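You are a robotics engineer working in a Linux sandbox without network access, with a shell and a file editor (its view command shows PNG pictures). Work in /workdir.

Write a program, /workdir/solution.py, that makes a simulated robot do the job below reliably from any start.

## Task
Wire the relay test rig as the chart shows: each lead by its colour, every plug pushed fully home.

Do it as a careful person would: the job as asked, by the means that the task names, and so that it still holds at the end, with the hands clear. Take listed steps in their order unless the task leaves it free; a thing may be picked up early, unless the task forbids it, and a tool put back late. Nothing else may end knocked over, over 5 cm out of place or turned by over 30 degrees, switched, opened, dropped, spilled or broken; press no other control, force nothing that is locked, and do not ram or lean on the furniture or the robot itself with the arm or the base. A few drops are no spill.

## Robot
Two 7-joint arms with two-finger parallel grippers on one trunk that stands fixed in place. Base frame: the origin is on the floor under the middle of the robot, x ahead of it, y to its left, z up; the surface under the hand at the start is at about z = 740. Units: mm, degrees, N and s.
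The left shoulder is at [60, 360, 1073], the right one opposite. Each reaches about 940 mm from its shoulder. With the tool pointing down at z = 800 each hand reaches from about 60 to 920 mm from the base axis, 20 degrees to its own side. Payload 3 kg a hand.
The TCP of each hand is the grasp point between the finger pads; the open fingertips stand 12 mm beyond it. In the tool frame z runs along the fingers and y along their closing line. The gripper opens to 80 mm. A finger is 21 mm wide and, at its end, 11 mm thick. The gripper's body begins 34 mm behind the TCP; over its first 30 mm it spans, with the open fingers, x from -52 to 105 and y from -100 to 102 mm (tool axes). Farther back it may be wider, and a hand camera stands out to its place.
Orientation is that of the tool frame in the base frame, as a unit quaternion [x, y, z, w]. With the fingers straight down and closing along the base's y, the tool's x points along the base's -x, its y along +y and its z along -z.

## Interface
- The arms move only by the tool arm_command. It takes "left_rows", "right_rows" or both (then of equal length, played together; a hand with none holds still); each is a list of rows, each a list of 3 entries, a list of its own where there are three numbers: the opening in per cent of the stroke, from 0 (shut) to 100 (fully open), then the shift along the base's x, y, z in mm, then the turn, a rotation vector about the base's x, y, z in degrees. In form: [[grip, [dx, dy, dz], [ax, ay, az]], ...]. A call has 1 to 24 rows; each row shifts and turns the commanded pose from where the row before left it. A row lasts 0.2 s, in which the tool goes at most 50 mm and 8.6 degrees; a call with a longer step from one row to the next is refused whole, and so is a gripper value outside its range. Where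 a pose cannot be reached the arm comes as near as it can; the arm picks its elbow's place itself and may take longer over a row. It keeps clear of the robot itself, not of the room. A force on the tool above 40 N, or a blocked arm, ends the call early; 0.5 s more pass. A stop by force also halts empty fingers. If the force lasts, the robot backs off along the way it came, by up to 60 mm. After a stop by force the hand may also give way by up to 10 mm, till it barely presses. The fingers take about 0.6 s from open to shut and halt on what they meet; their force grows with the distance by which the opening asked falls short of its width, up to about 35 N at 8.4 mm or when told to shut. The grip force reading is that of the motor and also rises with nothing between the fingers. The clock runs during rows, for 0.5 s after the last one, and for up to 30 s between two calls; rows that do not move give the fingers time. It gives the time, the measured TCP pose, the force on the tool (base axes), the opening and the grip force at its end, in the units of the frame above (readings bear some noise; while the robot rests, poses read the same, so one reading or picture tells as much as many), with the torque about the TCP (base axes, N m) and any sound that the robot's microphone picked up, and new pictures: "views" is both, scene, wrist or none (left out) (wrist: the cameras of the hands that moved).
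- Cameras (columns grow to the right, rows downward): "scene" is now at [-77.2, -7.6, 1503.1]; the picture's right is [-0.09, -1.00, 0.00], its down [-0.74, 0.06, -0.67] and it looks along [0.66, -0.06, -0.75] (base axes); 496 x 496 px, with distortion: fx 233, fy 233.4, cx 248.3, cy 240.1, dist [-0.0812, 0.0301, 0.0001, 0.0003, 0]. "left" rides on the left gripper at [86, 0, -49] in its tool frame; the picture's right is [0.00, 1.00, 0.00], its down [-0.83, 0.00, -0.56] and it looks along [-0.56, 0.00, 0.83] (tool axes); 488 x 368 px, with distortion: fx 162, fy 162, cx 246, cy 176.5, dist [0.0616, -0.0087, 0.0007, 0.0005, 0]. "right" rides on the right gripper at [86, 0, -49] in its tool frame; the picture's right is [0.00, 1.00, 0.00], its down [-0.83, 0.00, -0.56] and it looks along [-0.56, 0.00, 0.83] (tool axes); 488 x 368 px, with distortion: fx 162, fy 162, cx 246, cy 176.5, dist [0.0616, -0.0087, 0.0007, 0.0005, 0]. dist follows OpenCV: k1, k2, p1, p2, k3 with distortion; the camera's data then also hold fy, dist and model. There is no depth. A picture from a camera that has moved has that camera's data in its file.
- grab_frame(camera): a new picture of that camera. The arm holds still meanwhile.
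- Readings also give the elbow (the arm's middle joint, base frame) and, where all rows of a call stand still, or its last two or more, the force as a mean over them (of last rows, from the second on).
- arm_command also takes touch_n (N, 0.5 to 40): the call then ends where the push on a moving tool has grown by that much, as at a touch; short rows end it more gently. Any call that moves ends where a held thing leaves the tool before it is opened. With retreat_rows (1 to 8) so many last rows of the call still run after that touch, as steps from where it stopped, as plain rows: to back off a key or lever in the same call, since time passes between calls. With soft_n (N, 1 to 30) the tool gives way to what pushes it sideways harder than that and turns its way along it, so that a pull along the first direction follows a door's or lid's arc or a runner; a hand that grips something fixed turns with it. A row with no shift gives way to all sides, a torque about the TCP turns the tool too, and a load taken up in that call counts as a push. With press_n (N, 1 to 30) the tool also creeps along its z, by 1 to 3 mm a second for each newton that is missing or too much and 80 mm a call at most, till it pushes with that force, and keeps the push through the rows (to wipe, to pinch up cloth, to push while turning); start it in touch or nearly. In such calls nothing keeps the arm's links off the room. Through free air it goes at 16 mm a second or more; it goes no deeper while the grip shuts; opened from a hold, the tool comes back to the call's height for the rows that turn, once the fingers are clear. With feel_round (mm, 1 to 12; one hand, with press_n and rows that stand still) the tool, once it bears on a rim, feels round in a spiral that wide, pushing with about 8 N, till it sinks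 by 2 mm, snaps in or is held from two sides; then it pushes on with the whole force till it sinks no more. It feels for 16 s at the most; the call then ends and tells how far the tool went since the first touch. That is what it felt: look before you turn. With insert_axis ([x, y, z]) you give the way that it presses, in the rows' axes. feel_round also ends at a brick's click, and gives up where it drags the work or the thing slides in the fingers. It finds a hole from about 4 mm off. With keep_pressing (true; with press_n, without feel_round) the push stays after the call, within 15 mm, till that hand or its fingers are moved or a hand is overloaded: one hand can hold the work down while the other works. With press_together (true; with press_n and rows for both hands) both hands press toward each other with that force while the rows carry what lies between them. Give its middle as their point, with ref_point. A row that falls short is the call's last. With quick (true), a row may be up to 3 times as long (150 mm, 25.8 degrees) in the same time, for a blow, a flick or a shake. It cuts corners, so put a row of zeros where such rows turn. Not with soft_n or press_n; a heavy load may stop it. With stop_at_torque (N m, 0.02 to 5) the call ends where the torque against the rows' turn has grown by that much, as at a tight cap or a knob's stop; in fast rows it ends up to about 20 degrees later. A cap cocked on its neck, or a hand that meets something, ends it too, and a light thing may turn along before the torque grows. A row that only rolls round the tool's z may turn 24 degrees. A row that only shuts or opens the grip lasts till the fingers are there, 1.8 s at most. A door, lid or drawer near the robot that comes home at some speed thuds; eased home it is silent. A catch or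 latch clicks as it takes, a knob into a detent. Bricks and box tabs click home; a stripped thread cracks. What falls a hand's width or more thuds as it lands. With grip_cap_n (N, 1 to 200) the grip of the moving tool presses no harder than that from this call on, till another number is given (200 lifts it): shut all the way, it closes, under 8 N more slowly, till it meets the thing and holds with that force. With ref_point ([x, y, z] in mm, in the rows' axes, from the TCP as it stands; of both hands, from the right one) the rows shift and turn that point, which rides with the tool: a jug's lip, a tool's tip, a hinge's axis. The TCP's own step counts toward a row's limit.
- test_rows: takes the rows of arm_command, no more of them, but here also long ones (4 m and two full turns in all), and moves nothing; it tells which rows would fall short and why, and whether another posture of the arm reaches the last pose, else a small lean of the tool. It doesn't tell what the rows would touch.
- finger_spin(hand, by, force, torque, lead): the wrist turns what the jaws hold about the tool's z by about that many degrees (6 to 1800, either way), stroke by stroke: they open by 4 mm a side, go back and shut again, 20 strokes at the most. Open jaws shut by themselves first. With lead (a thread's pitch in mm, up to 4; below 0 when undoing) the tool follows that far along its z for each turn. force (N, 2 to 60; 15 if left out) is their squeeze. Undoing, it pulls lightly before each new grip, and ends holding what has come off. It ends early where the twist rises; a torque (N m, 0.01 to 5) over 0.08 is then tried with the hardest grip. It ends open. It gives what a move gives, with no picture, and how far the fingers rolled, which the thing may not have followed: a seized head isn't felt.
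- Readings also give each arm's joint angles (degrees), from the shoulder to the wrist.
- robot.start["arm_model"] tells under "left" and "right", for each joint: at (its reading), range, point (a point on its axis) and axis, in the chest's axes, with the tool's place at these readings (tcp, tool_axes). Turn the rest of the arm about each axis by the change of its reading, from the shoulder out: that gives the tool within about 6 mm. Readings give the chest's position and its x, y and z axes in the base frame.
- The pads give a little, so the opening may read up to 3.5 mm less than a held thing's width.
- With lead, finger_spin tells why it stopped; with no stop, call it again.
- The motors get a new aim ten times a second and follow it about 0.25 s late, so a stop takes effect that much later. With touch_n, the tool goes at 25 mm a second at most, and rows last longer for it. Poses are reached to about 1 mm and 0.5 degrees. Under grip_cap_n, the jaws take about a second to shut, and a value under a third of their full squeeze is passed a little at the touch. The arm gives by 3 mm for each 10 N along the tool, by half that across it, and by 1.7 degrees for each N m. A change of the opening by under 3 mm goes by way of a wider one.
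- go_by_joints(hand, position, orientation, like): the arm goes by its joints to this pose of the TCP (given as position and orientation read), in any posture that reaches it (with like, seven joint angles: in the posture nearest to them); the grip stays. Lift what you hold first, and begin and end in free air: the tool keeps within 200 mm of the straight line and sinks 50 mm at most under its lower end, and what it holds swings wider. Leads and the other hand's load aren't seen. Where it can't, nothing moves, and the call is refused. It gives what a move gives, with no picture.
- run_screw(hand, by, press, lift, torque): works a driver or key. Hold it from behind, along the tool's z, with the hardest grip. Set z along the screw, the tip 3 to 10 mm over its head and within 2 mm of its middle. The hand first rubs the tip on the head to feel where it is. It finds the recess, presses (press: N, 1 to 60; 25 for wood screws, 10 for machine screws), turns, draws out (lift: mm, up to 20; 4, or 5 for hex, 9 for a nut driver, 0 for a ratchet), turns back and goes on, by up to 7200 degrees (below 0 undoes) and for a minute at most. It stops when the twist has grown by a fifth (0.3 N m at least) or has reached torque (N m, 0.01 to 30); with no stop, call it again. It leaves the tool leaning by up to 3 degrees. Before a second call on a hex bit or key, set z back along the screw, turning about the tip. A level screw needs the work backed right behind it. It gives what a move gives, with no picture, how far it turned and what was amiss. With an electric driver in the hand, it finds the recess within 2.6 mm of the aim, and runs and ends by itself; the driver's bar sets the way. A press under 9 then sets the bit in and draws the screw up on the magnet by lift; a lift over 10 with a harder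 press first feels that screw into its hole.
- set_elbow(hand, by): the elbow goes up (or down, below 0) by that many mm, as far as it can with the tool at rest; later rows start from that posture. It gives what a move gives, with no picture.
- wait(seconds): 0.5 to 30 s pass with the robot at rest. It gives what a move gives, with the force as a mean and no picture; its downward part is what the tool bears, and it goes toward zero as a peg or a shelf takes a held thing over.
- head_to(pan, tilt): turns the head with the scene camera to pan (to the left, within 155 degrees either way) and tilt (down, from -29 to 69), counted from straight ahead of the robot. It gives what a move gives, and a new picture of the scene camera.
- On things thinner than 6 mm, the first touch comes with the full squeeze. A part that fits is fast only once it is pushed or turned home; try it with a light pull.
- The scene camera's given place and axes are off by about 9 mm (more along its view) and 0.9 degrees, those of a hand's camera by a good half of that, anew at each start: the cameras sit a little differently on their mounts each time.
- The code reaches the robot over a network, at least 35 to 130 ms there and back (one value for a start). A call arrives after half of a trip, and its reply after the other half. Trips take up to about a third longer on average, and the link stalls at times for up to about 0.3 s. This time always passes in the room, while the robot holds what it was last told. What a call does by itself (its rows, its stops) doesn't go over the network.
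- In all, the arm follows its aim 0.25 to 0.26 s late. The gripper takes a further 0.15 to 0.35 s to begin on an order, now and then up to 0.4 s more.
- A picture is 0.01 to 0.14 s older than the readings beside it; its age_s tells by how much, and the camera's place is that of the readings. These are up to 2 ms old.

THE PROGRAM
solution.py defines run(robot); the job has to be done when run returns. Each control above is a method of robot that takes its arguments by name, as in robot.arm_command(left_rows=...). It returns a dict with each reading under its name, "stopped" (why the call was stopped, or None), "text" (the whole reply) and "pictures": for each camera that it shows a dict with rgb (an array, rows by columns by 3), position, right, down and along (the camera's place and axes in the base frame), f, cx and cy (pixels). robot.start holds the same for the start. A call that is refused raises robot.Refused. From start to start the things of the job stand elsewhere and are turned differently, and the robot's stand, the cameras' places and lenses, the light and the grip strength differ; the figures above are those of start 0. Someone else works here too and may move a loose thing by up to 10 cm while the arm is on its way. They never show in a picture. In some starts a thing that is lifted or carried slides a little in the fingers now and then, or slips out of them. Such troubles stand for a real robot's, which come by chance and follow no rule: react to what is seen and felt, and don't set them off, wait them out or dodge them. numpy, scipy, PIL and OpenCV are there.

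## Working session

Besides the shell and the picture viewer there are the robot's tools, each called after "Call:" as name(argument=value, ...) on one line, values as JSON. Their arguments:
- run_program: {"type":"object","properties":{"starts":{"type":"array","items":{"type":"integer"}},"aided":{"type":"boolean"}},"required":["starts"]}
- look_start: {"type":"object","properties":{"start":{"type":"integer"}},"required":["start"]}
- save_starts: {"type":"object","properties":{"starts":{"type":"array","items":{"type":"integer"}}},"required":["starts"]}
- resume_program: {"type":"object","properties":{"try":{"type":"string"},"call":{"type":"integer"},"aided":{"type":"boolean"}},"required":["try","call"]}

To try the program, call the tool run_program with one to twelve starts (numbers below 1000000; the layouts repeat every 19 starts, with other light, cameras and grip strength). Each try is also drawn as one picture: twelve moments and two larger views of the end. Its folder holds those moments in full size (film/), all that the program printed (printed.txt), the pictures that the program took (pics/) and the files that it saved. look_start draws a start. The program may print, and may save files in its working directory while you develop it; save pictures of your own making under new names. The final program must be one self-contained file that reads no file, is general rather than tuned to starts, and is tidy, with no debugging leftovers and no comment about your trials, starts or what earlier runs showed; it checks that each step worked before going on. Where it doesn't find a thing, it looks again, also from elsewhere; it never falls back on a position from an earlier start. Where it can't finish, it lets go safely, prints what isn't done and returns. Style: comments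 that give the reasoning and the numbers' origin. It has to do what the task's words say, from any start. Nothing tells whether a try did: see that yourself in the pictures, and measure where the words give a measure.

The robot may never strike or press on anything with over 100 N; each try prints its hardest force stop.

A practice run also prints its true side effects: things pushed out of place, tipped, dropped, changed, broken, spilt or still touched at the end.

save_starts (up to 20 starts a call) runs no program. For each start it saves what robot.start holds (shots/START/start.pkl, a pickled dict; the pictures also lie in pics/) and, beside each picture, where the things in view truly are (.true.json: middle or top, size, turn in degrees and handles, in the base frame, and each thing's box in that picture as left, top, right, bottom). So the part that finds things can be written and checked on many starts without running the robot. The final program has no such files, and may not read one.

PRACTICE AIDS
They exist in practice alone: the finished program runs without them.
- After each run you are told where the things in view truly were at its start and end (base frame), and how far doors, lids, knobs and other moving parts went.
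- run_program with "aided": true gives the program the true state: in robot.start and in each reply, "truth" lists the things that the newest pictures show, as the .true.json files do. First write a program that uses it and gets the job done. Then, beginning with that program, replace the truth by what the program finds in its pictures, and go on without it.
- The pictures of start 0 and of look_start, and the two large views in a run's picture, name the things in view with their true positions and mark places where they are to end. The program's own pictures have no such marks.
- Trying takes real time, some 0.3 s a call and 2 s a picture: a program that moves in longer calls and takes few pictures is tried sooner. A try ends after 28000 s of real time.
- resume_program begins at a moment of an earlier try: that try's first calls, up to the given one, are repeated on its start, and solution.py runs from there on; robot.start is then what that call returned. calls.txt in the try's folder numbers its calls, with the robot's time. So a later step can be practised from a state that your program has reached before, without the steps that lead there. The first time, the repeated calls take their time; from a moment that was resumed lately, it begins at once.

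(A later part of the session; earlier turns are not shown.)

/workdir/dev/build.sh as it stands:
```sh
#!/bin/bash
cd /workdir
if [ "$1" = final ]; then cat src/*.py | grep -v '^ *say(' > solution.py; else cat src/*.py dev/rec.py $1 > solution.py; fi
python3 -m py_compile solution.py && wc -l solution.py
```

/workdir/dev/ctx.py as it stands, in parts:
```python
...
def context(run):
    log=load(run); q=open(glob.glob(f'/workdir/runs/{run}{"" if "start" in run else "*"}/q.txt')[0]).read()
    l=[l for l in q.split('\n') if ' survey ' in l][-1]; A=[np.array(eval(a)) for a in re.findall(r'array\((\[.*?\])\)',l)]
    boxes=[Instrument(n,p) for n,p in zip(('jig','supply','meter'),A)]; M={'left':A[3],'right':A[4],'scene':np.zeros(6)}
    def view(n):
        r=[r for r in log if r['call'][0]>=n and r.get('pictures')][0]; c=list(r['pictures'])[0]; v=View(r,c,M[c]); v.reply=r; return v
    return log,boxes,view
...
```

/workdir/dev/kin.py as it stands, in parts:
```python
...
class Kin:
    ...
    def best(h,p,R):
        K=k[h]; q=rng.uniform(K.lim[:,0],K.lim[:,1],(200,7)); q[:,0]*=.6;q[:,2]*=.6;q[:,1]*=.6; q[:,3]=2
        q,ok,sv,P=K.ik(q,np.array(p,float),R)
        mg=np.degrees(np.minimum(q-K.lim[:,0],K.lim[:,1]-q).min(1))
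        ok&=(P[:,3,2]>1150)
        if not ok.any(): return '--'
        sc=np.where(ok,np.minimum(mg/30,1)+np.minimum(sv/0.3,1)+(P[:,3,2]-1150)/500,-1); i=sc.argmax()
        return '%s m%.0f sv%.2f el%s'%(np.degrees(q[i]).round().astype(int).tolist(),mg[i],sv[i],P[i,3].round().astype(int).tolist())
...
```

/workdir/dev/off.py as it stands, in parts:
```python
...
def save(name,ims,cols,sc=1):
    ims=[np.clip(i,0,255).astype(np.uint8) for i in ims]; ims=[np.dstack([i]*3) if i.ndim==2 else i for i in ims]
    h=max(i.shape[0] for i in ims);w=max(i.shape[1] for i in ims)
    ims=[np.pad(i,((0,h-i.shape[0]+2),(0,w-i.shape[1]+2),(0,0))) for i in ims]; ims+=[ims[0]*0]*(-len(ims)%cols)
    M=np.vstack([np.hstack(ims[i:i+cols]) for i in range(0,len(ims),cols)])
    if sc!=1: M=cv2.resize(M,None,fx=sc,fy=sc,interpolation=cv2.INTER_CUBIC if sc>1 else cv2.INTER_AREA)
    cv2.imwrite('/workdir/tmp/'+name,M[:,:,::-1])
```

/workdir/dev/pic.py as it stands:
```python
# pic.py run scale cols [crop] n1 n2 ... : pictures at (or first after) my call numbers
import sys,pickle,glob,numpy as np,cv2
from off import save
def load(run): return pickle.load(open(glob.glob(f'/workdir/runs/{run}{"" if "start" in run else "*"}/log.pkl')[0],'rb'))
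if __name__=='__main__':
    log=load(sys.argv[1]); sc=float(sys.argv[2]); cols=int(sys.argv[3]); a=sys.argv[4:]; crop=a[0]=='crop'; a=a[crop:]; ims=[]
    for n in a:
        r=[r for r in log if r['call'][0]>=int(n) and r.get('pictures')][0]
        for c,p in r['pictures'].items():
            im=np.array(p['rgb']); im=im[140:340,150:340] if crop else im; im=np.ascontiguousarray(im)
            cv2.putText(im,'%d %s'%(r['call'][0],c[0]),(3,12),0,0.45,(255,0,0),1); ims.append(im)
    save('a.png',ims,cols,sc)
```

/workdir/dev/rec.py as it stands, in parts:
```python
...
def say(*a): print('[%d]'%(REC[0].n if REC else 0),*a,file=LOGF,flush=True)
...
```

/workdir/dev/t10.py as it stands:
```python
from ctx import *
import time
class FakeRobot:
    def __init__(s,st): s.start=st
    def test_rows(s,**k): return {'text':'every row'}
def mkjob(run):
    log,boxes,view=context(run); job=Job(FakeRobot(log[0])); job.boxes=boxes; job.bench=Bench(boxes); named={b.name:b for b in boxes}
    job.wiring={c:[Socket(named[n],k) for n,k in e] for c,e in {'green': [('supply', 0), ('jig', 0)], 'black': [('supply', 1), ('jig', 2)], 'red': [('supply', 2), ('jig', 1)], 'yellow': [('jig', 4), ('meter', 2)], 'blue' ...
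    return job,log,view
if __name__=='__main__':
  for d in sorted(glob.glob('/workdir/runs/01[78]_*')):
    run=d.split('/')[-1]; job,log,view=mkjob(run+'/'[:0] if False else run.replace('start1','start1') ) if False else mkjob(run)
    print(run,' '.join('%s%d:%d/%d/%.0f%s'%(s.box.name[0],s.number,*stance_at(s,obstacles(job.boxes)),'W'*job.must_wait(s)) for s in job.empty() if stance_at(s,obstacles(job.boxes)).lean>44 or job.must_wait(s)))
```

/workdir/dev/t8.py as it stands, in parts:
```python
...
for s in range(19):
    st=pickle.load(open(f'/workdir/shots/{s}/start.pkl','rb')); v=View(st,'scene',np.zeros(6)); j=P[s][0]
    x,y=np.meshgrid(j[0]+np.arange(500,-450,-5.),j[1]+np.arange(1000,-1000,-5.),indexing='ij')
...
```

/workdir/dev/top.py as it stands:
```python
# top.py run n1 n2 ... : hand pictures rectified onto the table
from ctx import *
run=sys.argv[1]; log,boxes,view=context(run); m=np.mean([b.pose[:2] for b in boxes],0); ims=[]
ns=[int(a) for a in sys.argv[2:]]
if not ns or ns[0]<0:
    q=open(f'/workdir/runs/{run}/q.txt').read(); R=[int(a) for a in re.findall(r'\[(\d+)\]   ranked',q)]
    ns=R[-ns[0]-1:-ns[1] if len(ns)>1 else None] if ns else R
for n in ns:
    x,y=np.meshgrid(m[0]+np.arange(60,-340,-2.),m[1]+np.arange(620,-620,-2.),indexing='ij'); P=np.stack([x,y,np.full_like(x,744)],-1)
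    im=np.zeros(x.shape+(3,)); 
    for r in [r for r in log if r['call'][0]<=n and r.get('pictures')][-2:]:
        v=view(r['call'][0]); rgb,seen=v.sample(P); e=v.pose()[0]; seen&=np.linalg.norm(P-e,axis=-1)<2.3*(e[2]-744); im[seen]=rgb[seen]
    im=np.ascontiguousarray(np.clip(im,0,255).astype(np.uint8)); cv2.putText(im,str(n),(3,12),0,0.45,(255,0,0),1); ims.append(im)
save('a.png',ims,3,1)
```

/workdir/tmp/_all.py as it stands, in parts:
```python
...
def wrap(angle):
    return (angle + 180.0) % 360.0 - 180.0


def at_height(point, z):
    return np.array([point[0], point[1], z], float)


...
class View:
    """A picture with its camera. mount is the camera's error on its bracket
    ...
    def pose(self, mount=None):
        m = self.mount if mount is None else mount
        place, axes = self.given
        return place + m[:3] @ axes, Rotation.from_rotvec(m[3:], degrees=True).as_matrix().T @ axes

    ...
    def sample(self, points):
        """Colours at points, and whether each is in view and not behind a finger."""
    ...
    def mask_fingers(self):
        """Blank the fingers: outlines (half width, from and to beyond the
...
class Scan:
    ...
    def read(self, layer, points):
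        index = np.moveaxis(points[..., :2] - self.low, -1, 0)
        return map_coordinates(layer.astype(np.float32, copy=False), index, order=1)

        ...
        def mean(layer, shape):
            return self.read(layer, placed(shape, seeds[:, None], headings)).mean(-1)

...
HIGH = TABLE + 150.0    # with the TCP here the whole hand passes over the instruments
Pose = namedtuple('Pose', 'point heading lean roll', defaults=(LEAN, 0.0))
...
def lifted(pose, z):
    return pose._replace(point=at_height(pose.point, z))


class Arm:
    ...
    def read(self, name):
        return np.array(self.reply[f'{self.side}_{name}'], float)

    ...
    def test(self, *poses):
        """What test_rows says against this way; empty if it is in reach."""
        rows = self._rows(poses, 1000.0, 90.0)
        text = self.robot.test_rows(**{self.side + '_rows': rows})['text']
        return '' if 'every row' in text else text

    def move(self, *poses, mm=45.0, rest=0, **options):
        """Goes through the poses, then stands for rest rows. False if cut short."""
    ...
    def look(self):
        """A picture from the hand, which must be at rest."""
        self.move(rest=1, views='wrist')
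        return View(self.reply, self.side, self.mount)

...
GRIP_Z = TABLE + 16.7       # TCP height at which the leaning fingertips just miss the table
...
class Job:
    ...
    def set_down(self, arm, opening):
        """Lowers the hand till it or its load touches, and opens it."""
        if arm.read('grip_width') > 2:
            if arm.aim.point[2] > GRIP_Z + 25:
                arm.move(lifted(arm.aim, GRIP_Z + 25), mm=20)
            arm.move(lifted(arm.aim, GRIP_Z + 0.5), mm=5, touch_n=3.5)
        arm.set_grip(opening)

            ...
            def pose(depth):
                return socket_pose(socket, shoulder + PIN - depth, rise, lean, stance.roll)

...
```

```bash
cd /workdir && cat dev/rec.py dev/off.py; ls runs/020_start6 runs/020_start6/film; ls shots | head -30; cd dev && python3 top.py 020_start6 -1 -12
```

```text
import pickle,time,traceback
class Rec:
    def __init__(s,r): s.r=r; s.log=[]; s.start=r.start; s.Refused=r.Refused; s.n=0
    def __getattr__(s,n):
        f=getattr(s.r,n)
        def g(**k):
            s.n+=1
            try: rep=f(**k)
            except s.Refused as e:
                say('    refused',n,np.round(k.get('position',0)),str(e)[:100]); raise
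            if n!='test_rows':
                rep['call']=(s.n,n,k); s.log.append(rep)
                st=rep['stopped'] or ''
                if (st and 'as much as was asked' not in st and 'it sank' not in st) or 'out of reach' in rep['text']: say('    !',n,st[:110],[l[:160] for l in rep['text'].split('\n') if 'reach' in l])
                if rep.get('heard','snap')!='snap': say('    heard',rep['heard'])
            elif 'every row' not in rep['text']: say('    ?',rep['text'][28:150])
            return rep
        return g
LOGF=open('q.txt','w'); REC=[]
def say(*a): print('[%d]'%(REC[0].n if REC else 0),*a,file=LOGF,flush=True)
def TRUTH(arm,colour):
    p=arm.read('position'); T=[t for t in arm.reply.get('truth',[]) if t['name']==colour+' banana plug']
    if not T: return ''
    t=min(T,key=lambda t:np.linalg.norm(t['centre']-p)); d=t['centre']-p; h=arm.aim.heading
    return 'true',t['centre'],np.array([d@along(h)+8,d@along(h+90),d[2]]),t.get('tilt')
np.set_printoptions(precision=1,suppress=True,linewidth=200,legacy='1.25')
_run=run
def run(robot):
    r=Rec(robot); REC.append(r)
    try: _run(r)
    except Exception: say(traceback.format_exc()); print('CRASH')
    pickle.dump(r.log,open('log.pkl','wb'))
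import sys,pickle,glob,time
import numpy as np, cv2
def loadsrc(*names):
    g={}
    src=''.join(open(f).read()+'\n' for f in sorted(glob.glob('/workdir/src/*.py')) if not names or f.split('/')[-1][0] in names)
    open('/workdir/tmp/_all.py','w').write(src)
    exec(compile(src,'/workdir/tmp/_all.py','exec'),g); return g
def views(g,run):
    log=pickle.load(open(f'/workdir/runs/{run}/log.pkl','rb')); M={c:np.zeros(6) for c in('left','right','scene')}
    return [g['View'](r,c,M[c]) for r in log for c in r.get('pictures',{})],M,log
def save(name,ims,cols,sc=1):
    ims=[np.clip(i,0,255).astype(np.uint8) for i in ims]; ims=[np.dstack([i]*3) if i.ndim==2 else i for i in ims]
    h=max(i.shape[0] for i in ims);w=max(i.shape[1] for i in ims)
    ims=[np.pad(i,((0,h-i.shape[0]+2),(0,w-i.shape[1]+2),(0,0))) for i in ims]; ims+=[ims[0]*0]*(-len(ims)%cols)
    M=np.vstack([np.hstack(ims[i:i+cols]) for i in range(0,len(ims),cols)])
    if sc!=1: M=cv2.resize(M,None,fx=sc,fy=sc,interpolation=cv2.INTER_CUBIC if sc>1 else cv2.INTER_AREA)
    cv2.imwrite('/workdir/tmp/'+name,M[:,:,::-1])
runs/020_start6:
calls.txt
film
film.png
log.pkl
pics
printed.txt
q.txt
solution.py

runs/020_start6/film:
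00_0s.png
01_43s.png
02_91s.png
03_126s.png
04_176s.png
05_244s.png
06_307s.png
07_435s.png
08_597s.png
09_738s.png
10_862s.png
11_957s.png
0
1
10
11
12
13
14
15
16
17
18
2
3
4
5
6
7
8
9
```

View /workdir/tmp/a.png

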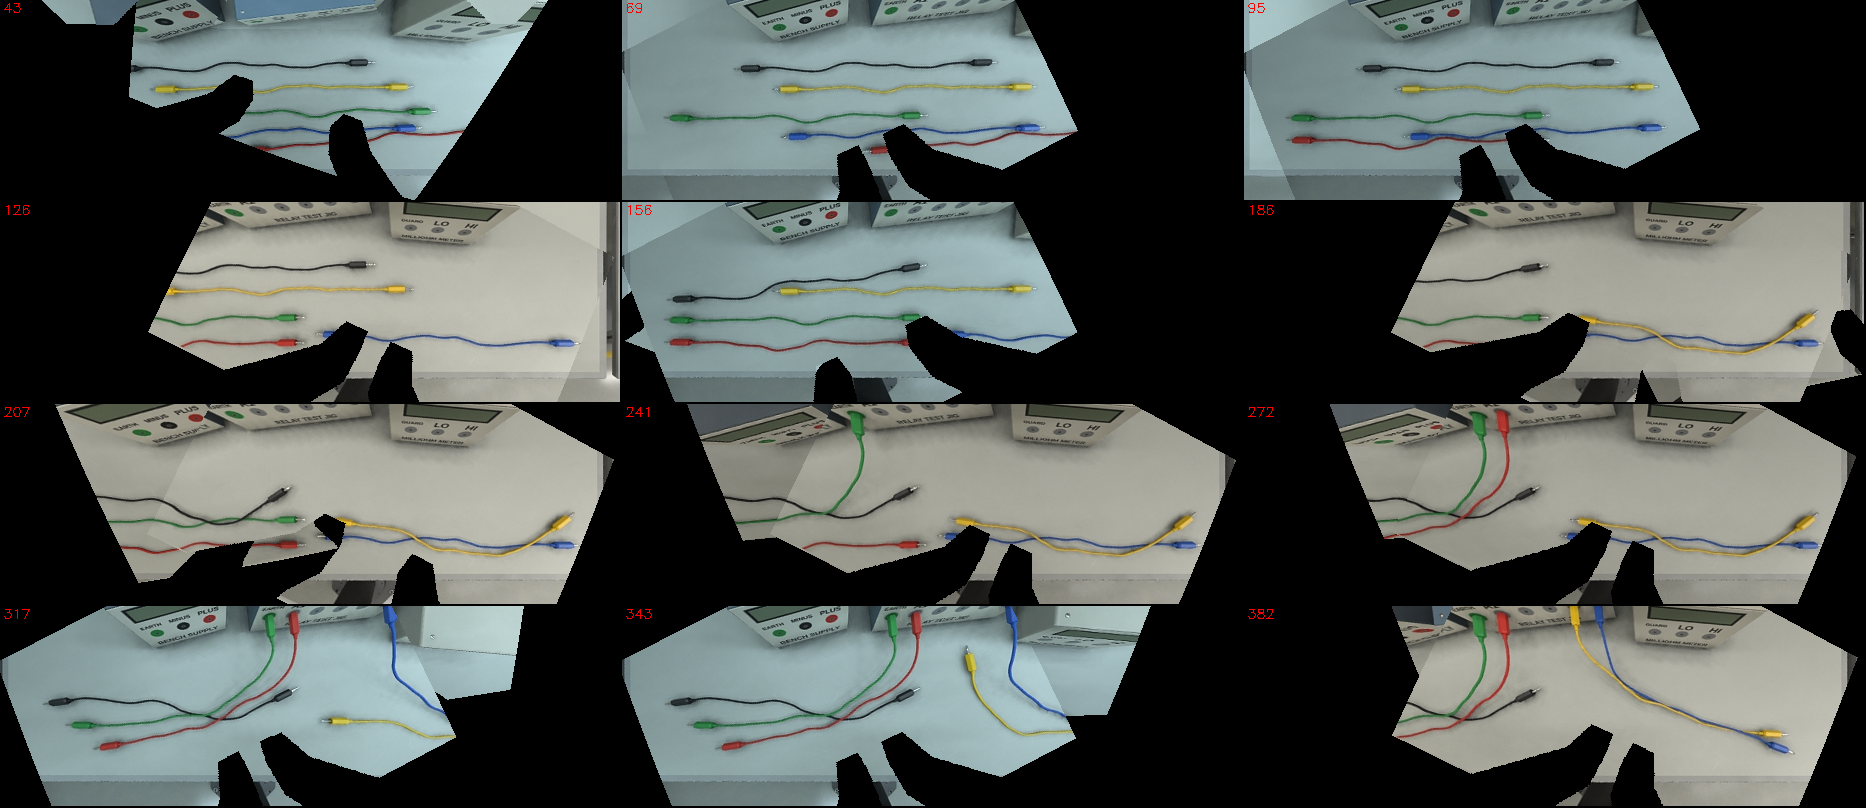

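```bash
cd /workdir/dev && cat > init.py <<'E'
from ctx import *
ims=[]
for run in sys.argv[1:]:
    log,boxes,view=context(run); m=np.mean([b.pose[:2] for b in boxes],0)
    q=open(f'/workdir/runs/{run}/q.txt').read(); R=[int(a) for a in re.findall(r'\[(\d+)\]   ranked',q)]
    n=R[0] if R else 10**6
    x,y=np.meshgrid(m[0]+np.arange(40,-320,-1.5),m[1]+np.arange(450,-450,-1.5),indexing='ij'); P=np.stack([x,y,np.full_like(x,744)],-1)
    im=np.zeros(x.shape+(3,)); best=np.full(x.shape,9e9)
    for r in [r for r in log if r['call'][0]<=n and r.get('pictures') and 'scene' not in r['pictures']]:
        v=view(r['call'][0]); v.mask_fingers(); rgb,seen=v.sample(P); e=v.pose()[0]; d=np.linalg.norm(P-e,axis=-1)**2/(e[2]-744); seen&=(d<best)&(d<1100)
        if seen.sum()<10: continue
        rgb=rgb/np.median(rgb[seen],0)*190
        im[seen]=rgb[seen]; best[seen]=d[seen]
    im=np.ascontiguousarray(np.clip(im,0,255).astype(np.uint8)); cv2.putText(im,run,(3,12),0,0.45,(255,0,0),1); ims.append(im)
save('a.png',ims,3,1)
E
python3 init.py 020_start0 017_start1 017_start2 017_start3 017_start4 017_start5 020_start6 017_start7 017_start8 017_start9 017_start10 017_start12 017_start13 017_start14 018_start15 018_start16 018_start17 018_start18
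```

```text
(no output)
```

View /workdir/tmp/a.png

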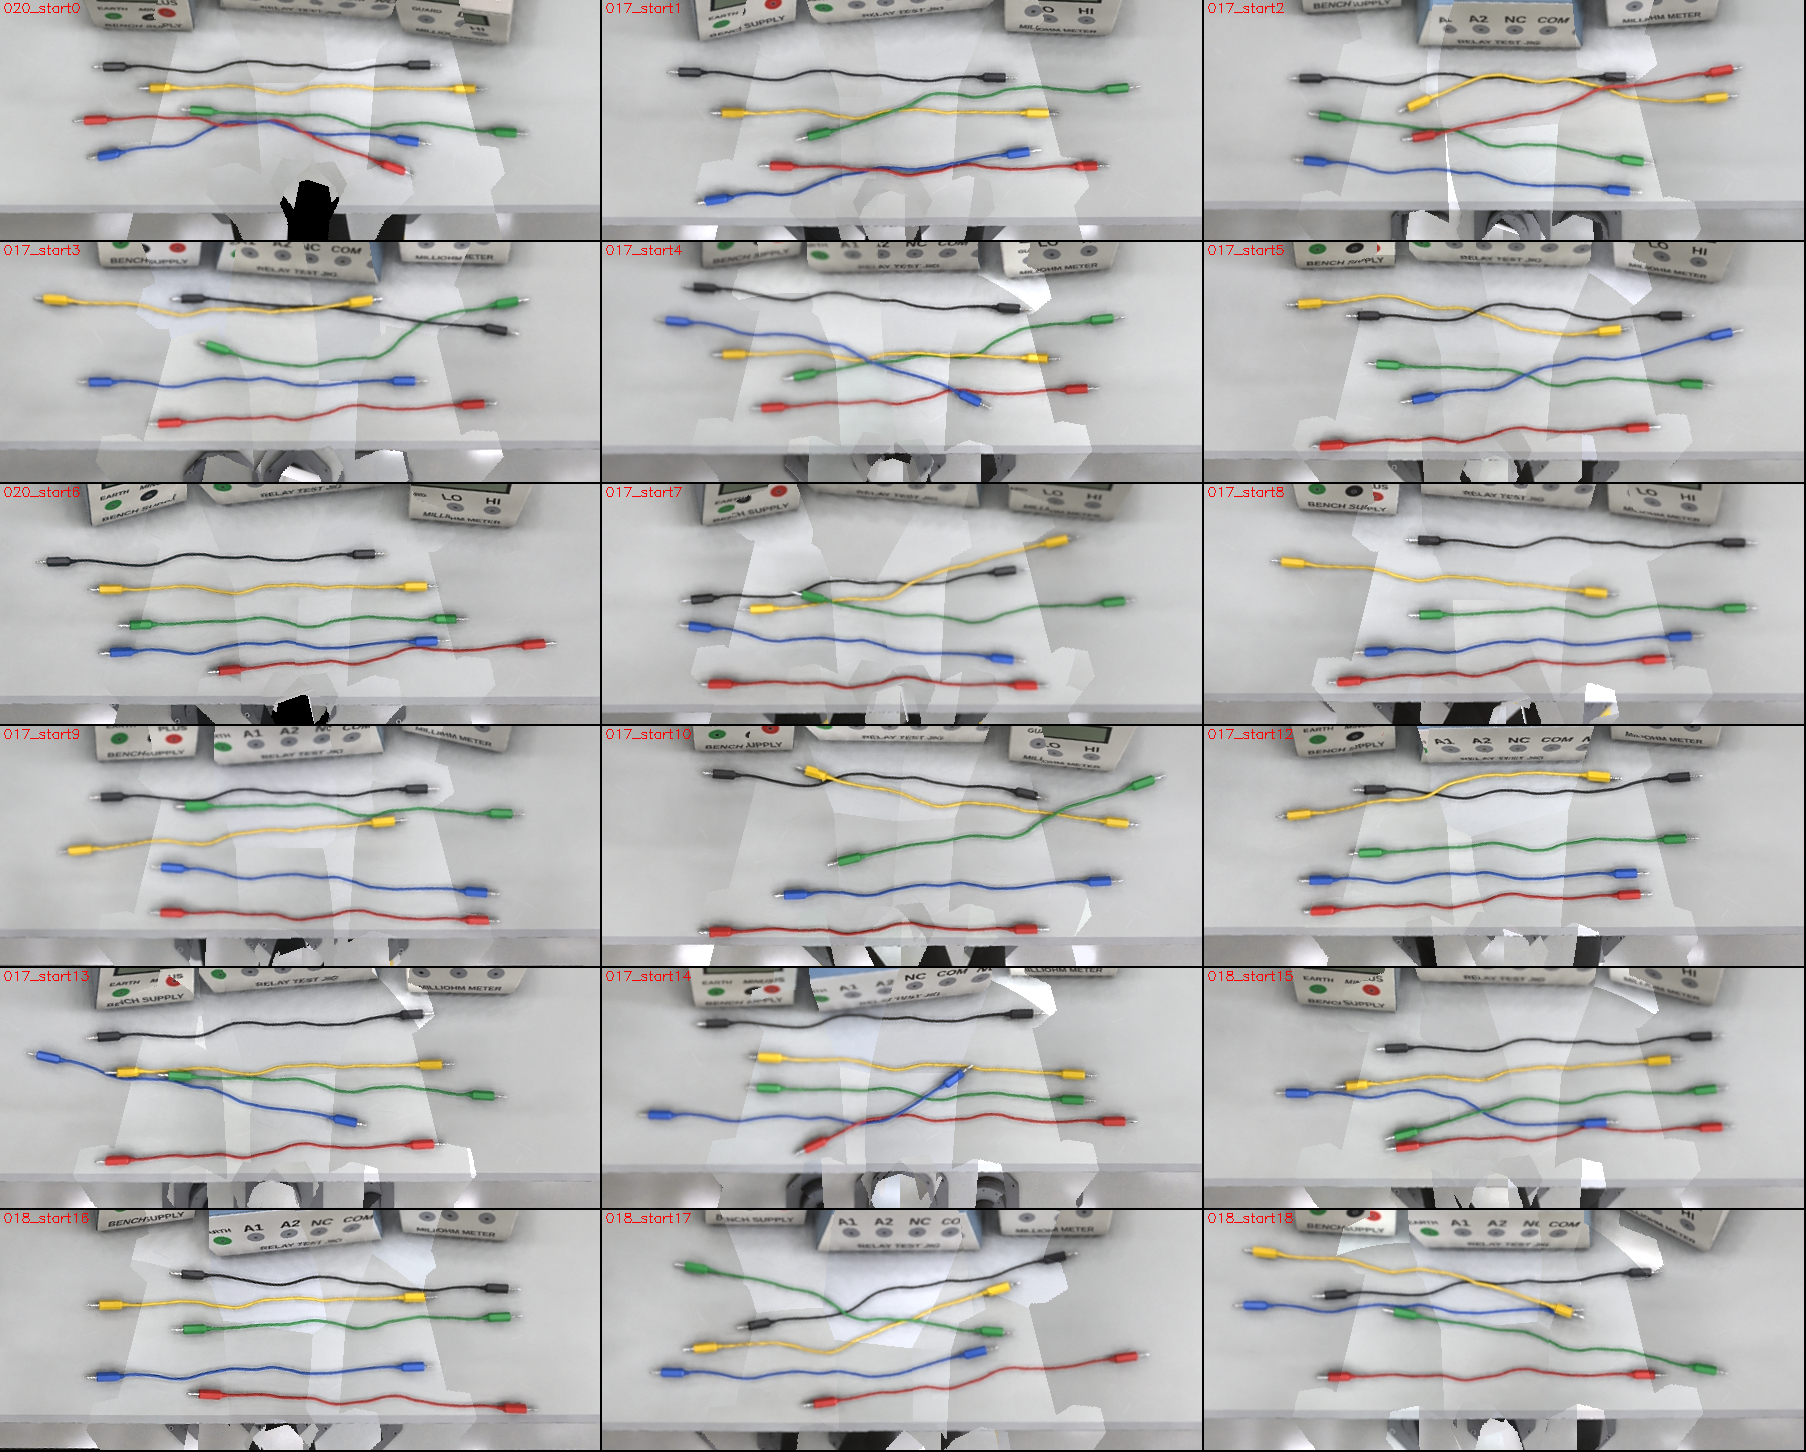

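```bash
cd /workdir/dev && python3 t10.py 2>&1 | cut -c1-150; python3 - <<'E'
import json,pickle,numpy as np
d=json.load(open('/workdir/shots/0/pics/000_scene.true.json')) if __import__('os').path.exists('/workdir/shots/0/pics/000_scene.true.json') else None
print(str(d)[:1500])
P=pickle.load(open('/workdir/tmp/poses.pkl','rb'))
for k in (P.items() if isinstance(P,dict) else enumerate(P)): print(k[0],np.round(np.array(list(k[1].values()) if isinstance(k[1],dict) else k[1])).astype(int).tolist())
E
```

```text
017_start1 j2:44/0/13W j4:50/-20/10W j5:50/-30/7
017_start10 j4:50/0/7W j5:50/-15/7
017_start12 
017_start13 j5:50/0/7
017_start14 
017_start2 s0:44/0/9W s1:50/-20/9W s2:50/-25/3
017_start3 
017_start4 s2:50/-10/13
017_start5 
017_start7 j0:50/20/9 j2:44/0/13W j1:50/10/7W
017_start8 j0:50/20/5 j2:44/0/13W j1:50/10/5W
017_start9 m2:44/0/9W m1:50/10/13
018_start15 j0:50/30/6 j2:44/0/13W j1:50/10/5W
018_start16 s0:44/0/9W s1:50/-15/5W s2:50/-25/2
018_start17 s0:44/0/9W s1:50/-10/12W s2:50/-10/7
018_start18 m2:44/0/9W m1:50/30/3
{'time_s': 0.0, 'things': [{'name': 'red test lead', 'centre': [428.0, 120.0, 744.0], 'corners': [[380.0, -76.0, 746.0], [380.0, -76.0, 746.0], [443.0, 323.0, 746.0], [443.0, 323.0, 746.0]], 'top_z': 747.0, 'box': [153, 268, 257, 279]}, {'name': 'red banana plug', 'centre': [442.0, 355.0, 746.0], 'size': [12.0, 14.0, 52.0], 'yaw': -1.0, 'tilt': 90, 'foot_top_z': [740.0, 752.0], 'box': [138, 271, 153, 275]}, {'name': 'red banana plug', 'centre': [369.0, -106.0, 746.0], 'size': [12.0, 14.0, 52.0], 'yaw': -29.0, 'tilt': 90, 'foot_top_z': [740.0, 752.0], 'box': [257, 277, 273, 283]}, {'name': 'blue test lead', 'centre': [420.0, 104.0, 743.0], 'corners': [[394.0, 303.0, 746.0], [416.0, -99.0, 746.0], [416.0, -99.0, 746.0], [394.0, 303.0, 746.0]], 'top_z':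 746.0, 'box': [156, 268, 262, 284]}, {'name': 'blue banana plug', 'centre': [389.0, 334.0, 746.0], 'size': [12.0, 14.0, 52.0], 'yaw': 8.0, 'tilt': 90, 'foot_top_z': [740.0, 752.0], 'box': [140, 282, 157, 287]}, {'name': 'blue banana plug', 'centre': [411.0, -130.0, 746.0], 'size': [12.0, 14.0, 52.0], 'yaw': 175.0, 'tilt': 90, 'foot_top_z': [740.0, 752.0], 'box': [262, 269, 278, 272]}, {'name': 'green test lead', 'centre': [440.0, -40.0, 742.0], 'corners': [[426.0, -245.0, 746.0], [426.0, -245.0, 746.0], [454.0, 164.0, 746.0], [454.0, 164.0, 746.0]], 'top_z': 746.0, 'box': [195, 264, 299, 269]}, {'name': 'green banana plug', 'centre': [456.0, 196.0, 746.0], 'size': [12.0, 14.0, 52.0], 'yaw': -159.0, 'tilt': 90, 'foot_top_z': [740.
0 [[602, 38, -4], [578, 272, -2], [564, -192, -7]]
11 [[514, -21, 0], [531, 221, 7], [544, -248, -7]]
6 [[665, -37, 7], [638, 205, 15], [624, -276, -5]]
1 [[667, -23, 6], [644, 210, 12], [640, -255, -3]]
10 [[609, 81, -1], [594, 319, 1], [572, -156, -6]]
12 [[562, 24, 1], [574, 258, 5], [588, -217, -5]]
13 [[743, -25, 5], [714, 203, 6], [733, -272, -1]]
14 [[755, 23, 7], [750, 256, 2], [794, -221, 0]]
2 [[646, 33, -1], [700, 254, 4], [680, -210, 4]]
3 [[708, -22, -5], [723, 201, 1], [729, -257, -1]]
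4 [[575, 31, 1], [588, 252, 8], [570, -208, 5]]
5 [[595, 32, -2], [589, 266, 2], [577, -216, -9]]
7 [[620, -123, -5], [594, 97, 10], [597, -368, -6]]
8 [[551, -114, -5], [536, 121, -3], [524, -350, -8]]
9 [[519, -34, 4], [519, 200, 3], [544, -261, -13]]
15 [[607, 32, -1], [570, 268, -5], [591, -203, -14]]
16 [[514, -25, 6], [548, 206, 8], [531, -259, -5]]
17 [[520, -116, 0], [559, 100, 0], [542, -350, 0]]
18 [[557, 19, 0], [578, 262, -3], [585, -209, -27]]
```

View /workdir/runs/020_start6/film/11_957s.png

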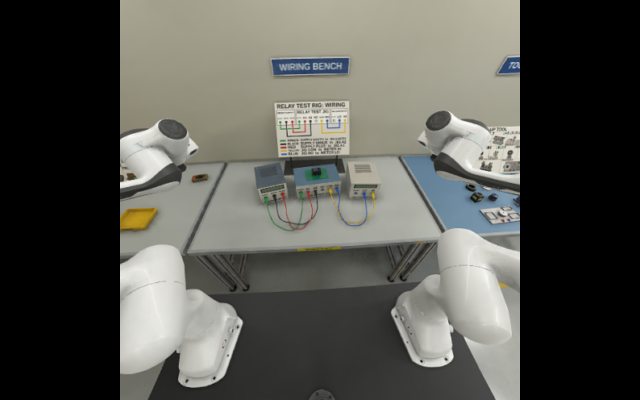

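```bash
cd /workdir/dev && cat > zones.py <<'E'
from ctx import *
P=pickle.load(open('/workdir/tmp/poses.pkl','rb')); ims=[]
for s in range(19):
    st=pickle.load(open(f'/workdir/shots/{s}/start.pkl','rb')); v=View(st,'scene',np.zeros(6))
    p=P[s]; p=np.array(list(p.values()) if isinstance(p,dict) else p); m=p[:,:2].mean(0)
    x,y=np.meshgrid(m[0]+np.arange(620,-380,-4.),m[1]+np.arange(850,-850,-4.),indexing='ij')
    rgb,seen=v.sample(np.stack([x,y,np.full_like(x,740)],-1)); im=np.ascontiguousarray(np.clip(rgb,0,255).astype(np.uint8))
    for dx in (400,0,-260):
        for dy in (600,-600): cv2.circle(im,(int((850-dy)/4),int((620-dx)/4)),2,(255,0,0),-1)
    cv2.putText(im,str(s),(3,12),0,0.45,(255,0,0),1); ims.append(im)
save('a.png',ims,4,1)
E
python3 zones.py
```

```text
(no output)
```

View /workdir/tmp/a.png

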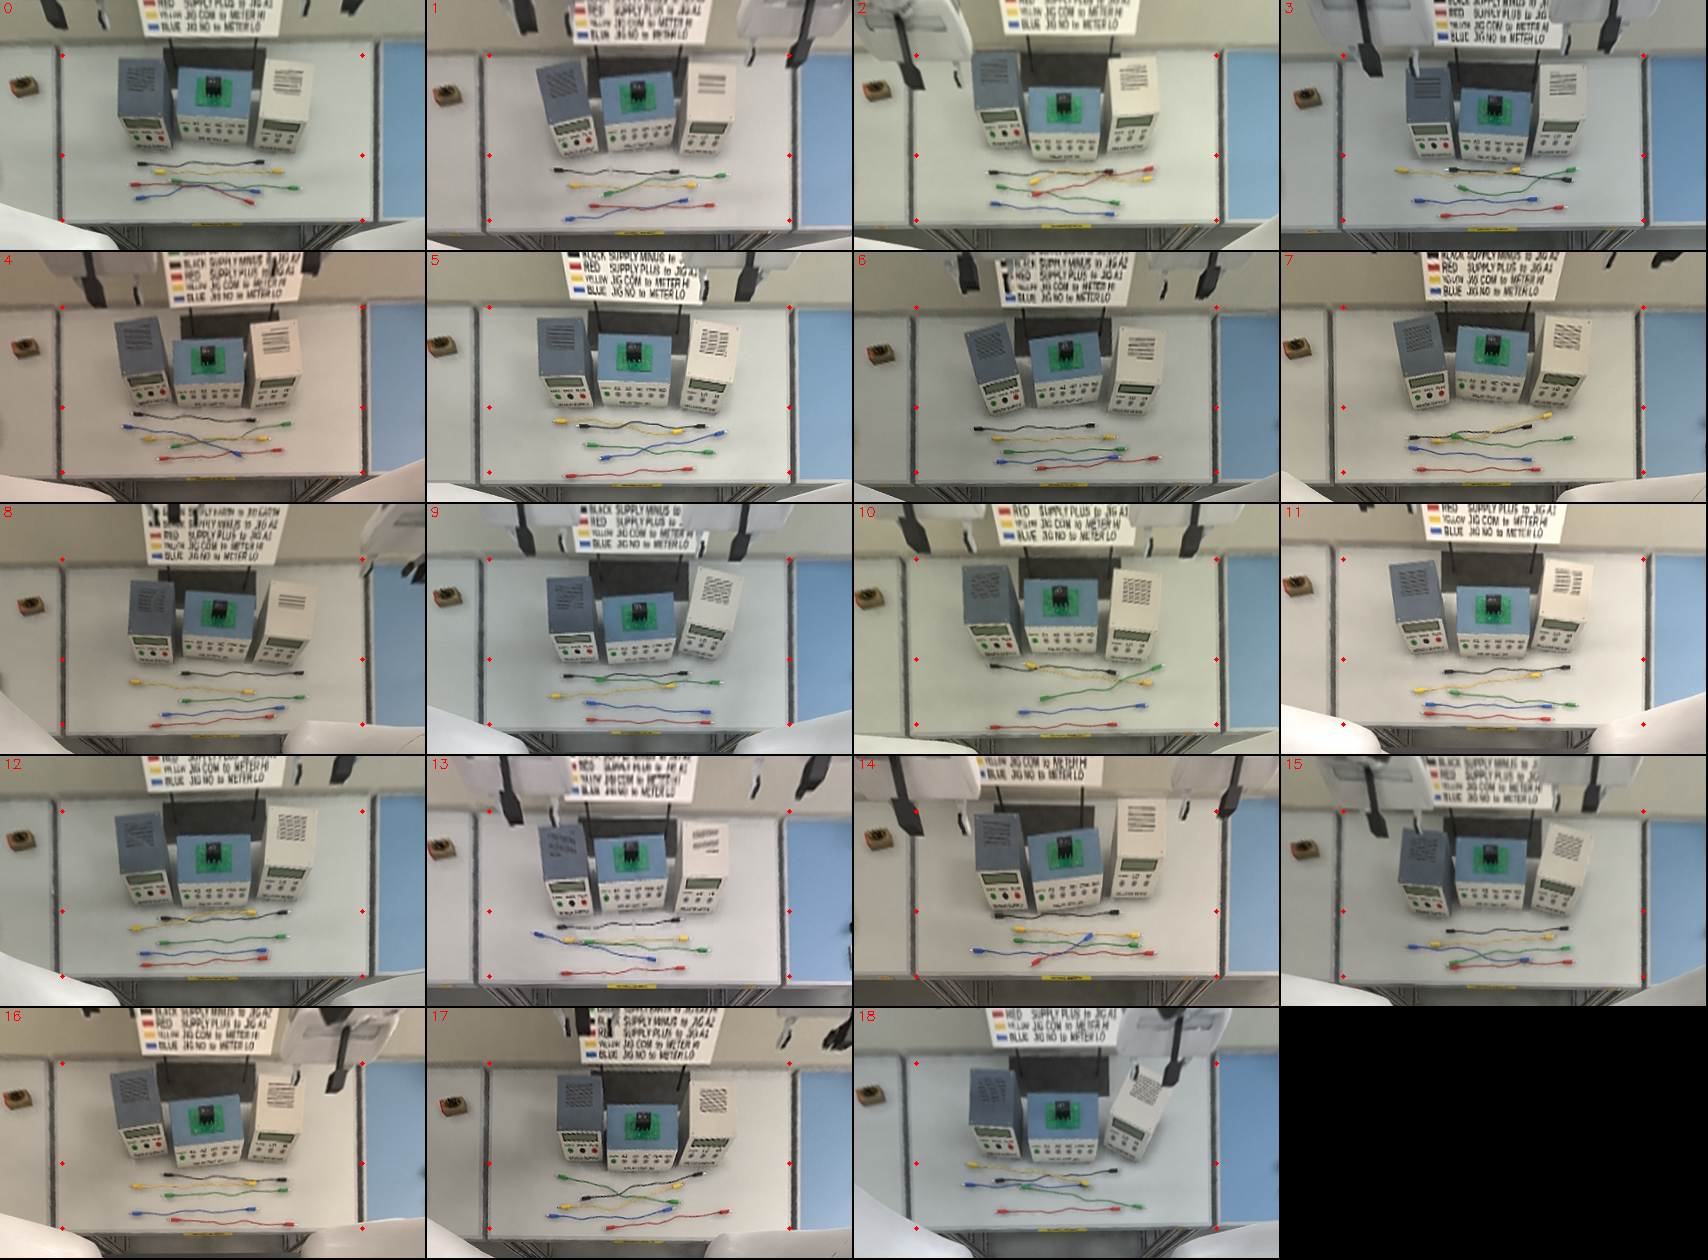

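```bash
cd /workdir && sed -n 1,22p runs/020_start6/q.txt | cut -c1-200; sed -n 36,52p runs/020_start6/calls.txt | cut -c1-170; cat dev/e13.py | head -40; cat dev/kin.py | head -60
```

```text
[40] jig [660.6 -40.    5. ] [4.3 5.  4.  4.  5.  3.7]
[40] supply [634.8 197.   12.5] [3. 3. 5.]
[40] meter [ 618.8 -279.    -7.5] [4. 4. 3.]
[40] survey 51 median 0.14 max 0.34 [array([665.1, -36.9,   6.7]), array([637.8, 205. ,  15.4]), array([ 624.3, -276.4,   -5.1])] [array([-3.1, -4.3, -1.6,  0.3, -0. ,  0.2]), array([-1.4,  1.8, -4.1,
[43] {'green': [('supply', 0), ('jig', 0)], 'black': [('supply', 1), ('jig', 2)], 'red': [('supply', 2), ('jig', 1)], 'yellow': [('jig', 4), ('meter', 2)], 'blue': [('jig', 5), ('meter', 1)]}
[43]   ranked [('gre', 204, 'l', 0, 's', 0.0, 0.0), ('red', 70, 'l', 0, 's', 0.0, 0.0), ('yel', -207, 'r', -70, 's', 0.6, 0.6), ('blu', -223, 'r', 0, 's', 1.8, 1.8), ('bla', 296, 'l', 70, 's', 0.4, 2.
[43] 66 GRIP spread green [472.3 203.5 746. ] 92 left 0 supply 0
[48]   sighted [(array([472. , 203.8, 746. ]), 91, 1.22)] 0.01
[51]   sighted [(array([472.2, 203.7, 746. ]), 92, 1.22)] 0.0
[52]   spot [466.4 463.9 756.7] 90.0 cost 0.0
[54]   down [0.8 0.4 0.8] [ 0.3 -0.3  0.2]
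[55]   shut 13.1 26.2 [-0.3  0.1  0.4] [ 0.8  0.5 -0.2]
[69]   ranked [('red', 70, 'l', 0, 's', 0.1, 0.1), ('bla', 325, 'l', 110, 's', 0.3, 0.3), ('yel', -207, 'r', -70, 's', 0.6, 0.6), ('blu', -222, 'r', 0, 's', 1.6, 1.6), ('bla', -130, 'r', -110, 'f', 1.
[69] 96 GRIP spread red [404.7  70.3 746. ] 95 left 0 supply 2
[72]   sighted [(array([404.4,  70.5, 746. ]), 95, 1.19)] 0.03
[75]   sighted [(array([404.4,  70.2, 746. ]), 95, 1.19)] 0.0
[76]   spot [422.4 463.9 756.7] 90.0 cost 0.0
[80]   down [-0.4  0.5  0.6] [-0.1 -0.9  0.9]
[81]   shut 12.9 26.2 [-0.1  0.   1.3] [-0.3  0.5  0.6]
[95]   ranked [('blu', -222, 'r', 0, 's', 0.1, 0.1), ('bla', 325, 'l', 110, 's', 0.3, 0.3), ('yel', -206, 'r', -70, 's', 0.6, 0.6), ('bla', -130, 'r', -110, 'f', 1.6, 5.3), ('yel', 249, 'l', 70, 'f', 
[95] 33 GRIP spread blue [ 448.2 -222.3  746. ] -89 right 0 meter 1
[104]   sighted [(array([ 447.9, -224.1,  746. ]), -88, 1.23)] 0.0
36 42.7 s arm_command
37 43.4 s arm_command
38 43.5 s test_rows
39 46.7 s arm_command
40 47.4 s arm_command
41 62.6 s test_rows
42 64.9 s arm_command
43 65.7 s arm_command
44 66.9 s test_rows
45 69.5 s go_by_joints
46 69.5 s test_rows
47 70.9 s arm_command
48 71.6 s arm_command
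49 72.6 s test_rows
50 74.1 s arm_command
51 74.9 s arm_command
52 76.4 s test_rows

def _run(robot):
    job=Job(robot); arm=job.arms[0]
    for a in job.arms: a.park()
    arm.opening=22.
    arm.travel(Pose(np.array([480.,540.,HIGH]),90.))
    for lean in (44,47,50,53,56,60,66):
        P=Pose(np.array([420.,560.,TABLE+45]),75.,float(lean))
        arm.move(P,mm=25,rest=1); arm.settle(P)
        arm.move(arm.aim._replace(point=arm.aim.point-35*UP),mm=2,rest=1,touch_n=3.)
        arm.move(rest=3)
        say(lean,arm.read('position')-TABLE*UP,arm.aim.lean,arm.read('force'),arm.read('torque')*100)
        arm.move(P,mm=25)
import numpy as np, pickle
from scipy.spatial.transform import Rotation as Rot
from explib import tool_R, hv
def skew(a): return np.array([[0,-a[2],a[1]],[a[2],0,-a[0]],[-a[1],a[0],0]])
class Kin:
    def __init__(s, m, chest=(0,0,1073.)):
        s.q0=np.radians(m['at']); s.lim=np.radians(m['range']); s.pt=np.array(m['point'])+chest
        s.ax=np.array(m['axis']); s.ax/=np.linalg.norm(s.ax,axis=1)[:,None]
        s.tcp=np.array(m['tcp'])+chest; s.R=np.array(m['tool_axes']).T
        s.K=np.array([skew(a) for a in s.ax]); s.K2=s.K@s.K
    def fk(s,q):
        # q: (N,7)
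        N=len(q); R=np.tile(np.eye(3),(N,1,1)); t=np.zeros((N,3)); P=np.zeros((N,7,3)); A=np.zeros((N,7,3))
        d=q-s.q0
        for i in range(7):
            P[:,i]=R@s.pt[i]+t; A[:,i]=R@s.ax[i]
            Ri=np.eye(3)+np.sin(d[:,i])[:,None,None]*s.K[i]+(1-np.cos(d[:,i]))[:,None,None]*s.K2[i]
            R=R@Ri; t=P[:,i]-R@s.pt[i]
        return R@s.tcp+t, R@s.R, P, A
    def jac(s,q):
        p,R,P,A=s.fk(q)
        J=np.concatenate([np.cross(A,p[:,None]-P)/300,A],2).transpose(0,2,1)
        return p,R,J,P
    def ik(s,q,p,R,it=40,margin=np.radians(3)):
        q=q.copy()
        for _ in range(it):
            p1,R1,J,P=s.jac(q)
            e=np.c_[(p-p1)/300,Rot.from_matrix(R@R1.transpose(0,2,1)).as_rotvec()]
            dq=(J.transpose(0,2,1)@np.linalg.solve(J@J.transpose(0,2,1)+1e-3*np.eye(6),e[...,None]))[...,0]
            dq*=np.minimum(1,0.4/(np.abs(dq).max(1)+1e-9))[:,None]
            q=np.clip(q+dq,s.lim[:,0]+margin,s.lim[:,1]-margin)
        return q,np.linalg.norm(e,axis=1)<3e-3,np.linalg.svd(J,compute_uv=False)[:,-1],P
if __name__=='__main__':
    st=pickle.load(open('../shots/0/start.pkl','rb'))
    k={h:Kin(st['arm_model'][h]) for h in ('left','right')}
    log=pickle.load(open('../runs/005_start0/log.pkl','rb'))
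    for r in log[::4]:
        for h in k:
            p,R,J,P=k[h].jac(np.radians([r[h+'_joint angles']])); print(h,(p[0]-r[h+'_position']).round(1),(P[0,3]-r[h+'_elbow']).round(1),np.linalg.svd(J[0])[1][-1].round(3),end=' ')
        print()
    rng=np.random.default_rng(0)
    def best(h,p,R):
        K=k[h]; q=rng.uniform(K.lim[:,0],K.lim[:,1],(200,7)); q[:,0]*=.6;q[:,2]*=.6;q[:,1]*=.6; q[:,3]=2
        q,ok,sv,P=K.ik(q,np.array(p,float),R)
        mg=np.degrees(np.minimum(q-K.lim[:,0],K.lim[:,1]-q).min(1))
        ok&=(P[:,3,2]>1150)
        if not ok.any(): return '--'
        sc=np.where(ok,np.minimum(mg/30,1)+np.minimum(sv/0.3,1)+(P[:,3,2]-1150)/500,-1); i=sc.argmax()
        return '%s m%.0f sv%.2f el%s'%(np.degrees(q[i]).round().astype(int).tolist(),mg[i],sv[i],P[i,3].round().astype(int).tolist())
    for x in (490,620,770):
        for y in (330,130,0,-130):
            print(x,y,'back',best('left',[x,y,800],tool_R(0,33)),'  fwd',best('left',[x,y,800],tool_R(180,-42)))
    for hd in (90,-90,180):
      for x in (300,500,700):
        for y in (330,100,-130,-300):
            print(hd,x,y,'back',best('left',[x,y,756],tool_R(hd,33)),'  fwd',best('left',[x,y,756],tool_R(hd+180,-42)))
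```

```bash
cd /workdir && sed -n 53,60p runs/020_start6/calls.txt; cat > dev/e14.py <<'E'

def _run(robot):
    job=Job(robot); arm=job.arms[0]; arm.opening=0.0; job.active=arm
    arm.aim=arm.aim._replace(heading=wrap(arm.aim.heading))
    def show(tag,n=1):
        for i in range(n):
            arm.move(rest=1,views='scene')
            say(tag,'%.1f'%arm.reply['time'],arm.read('position'),arm.read('joint angles'),arm.read('grip_width'),[(t['centre'],t['yaw'],t['tilt']) for t in arm.reply['truth'] if t['name']=='green banana plug'])
    m=np.array([642.,-36.,0])
    robot.head_to(pan=20,tilt=35)
    show('start')
    for z in (1000,1150,1250):
        say(arm.test(lifted(arm.aim,z)))
        arm.move(lifted(arm.aim,z),mm=32); show('up')
    show('hang',2)
    P=Pose(at_height(m+(-100,540,0),1250),0.)
    say(arm.test(P)); arm.move(P,mm=32); show('over',5)
    for dx,z in ((0,1200),(20,1160),(90,1090),(170,1000),(250,900),(330,800),(360,GRIP_Z+25)):
        arm.move(Pose(at_height(P.point+(dx,0,0),z),0.),mm=25); show('lay')
    job.set_down(arm,22.); arm.move(lifted(arm.aim,HIGH)); show('down')
    arm.move(Pose(at_height(m+(0,540,0),1050),0.,30.)); arm.look()
E
dev/build.sh dev/e14.py
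```

```text
53 77.5 s arm_command
54 79.1 s arm_command
55 80.4 s arm_command
56 81.6 s arm_command
57 84.6 s arm_command
58 85.9 s arm_command
59 87.4 s arm_command
60 88.6 s arm_command
1330 solution.py
```

Call:
resume_program(try="020_start6", call=56, aided=true)

```text
start 6: the program ran to its end; ended at 122 s after 40 calls; force stops 0; side effects: none; picture: runs/021_start6/film.png
truly, at the start (base frame, mm): red test lead middle [423.0, -157.0, 742.0]; red banana plug middle [403.0, 79.0, 746.0], turned -150.0 degrees; red banana plug middle [444.0, -393.0, 746.0], turned 38.0 degrees; blue test lead middle [438.0, 5.0, 742.0]; blue banana plug middle [430.0, 241.0, 746.0], turned -11.0 degrees; blue banana plug middle [448.0, -232.0, 746.0], turned 35.0 degrees; green test lead middle [477.0, -25.0, 742.0]; green banana plug middle [471.0, 212.0, 746.0], turned -147.0 degrees; green banana plug middle [481.0, -262.0, 746.0], turned 144.0 degrees; yellow test lead middle [527.0, 21.0, 742.0]; yellow banana plug middle [524.0, 257.0, 746.0], turned -153.0 degrees; yellow banana plug middle [529.0, -216.0, 746.0], turned 130.0 degrees; black test lead middle [570.0, 98.0, 742.0]; black banana plug middle [565.0, 334.0, 746.0], turned -19.0 degrees; black banana plug middle [577.0, -139.0, 746.0], turned 15.0 degrees; milliohm meter middle [719.0, -284.0, 802.0], turned -95.0 degrees
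truly, at the end (base frame, mm): red test lead middle [423.0, -157.0, 742.0]; red banana plug middle [403.0, 79.0, 746.0], turned -150.0 degrees; red banana plug middle [444.0, -393.0, 746.0], turned 38.0 degrees; blue test lead middle [438.0, 5.0, 742.0]; blue banana plug middle [430.0, 241.0, 746.0], turned -11.0 degrees; blue banana plug middle [448.0, -232.0, 746.0], turned 35.0 degrees; green test lead middle [690.0, 535.0, 743.0]; green banana plug middle [920.0, 504.0, 747.0], turned -3.0 degrees; green banana plug middle [468.0, 499.0, 746.0], turned 109.0 degrees; yellow test lead middle [528.0, 21.0, 742.0]; yellow banana plug middle [524.0, 257.0, 746.0], turned -115.0 degrees; yellow banana plug middle [529.0, -216.0, 746.0], turned 102.0 degrees; black test lead middle [570.0, 98.0, 742.0]; black banana plug middle [565.0, 334.0, 746.0], turned -19.0 degrees; black banana plug middle [577.0, -139.0, 746.0], turned 15.0 degrees; bench supply middle [729.0, 230.0, 802.0], turned -75.0 degrees
```

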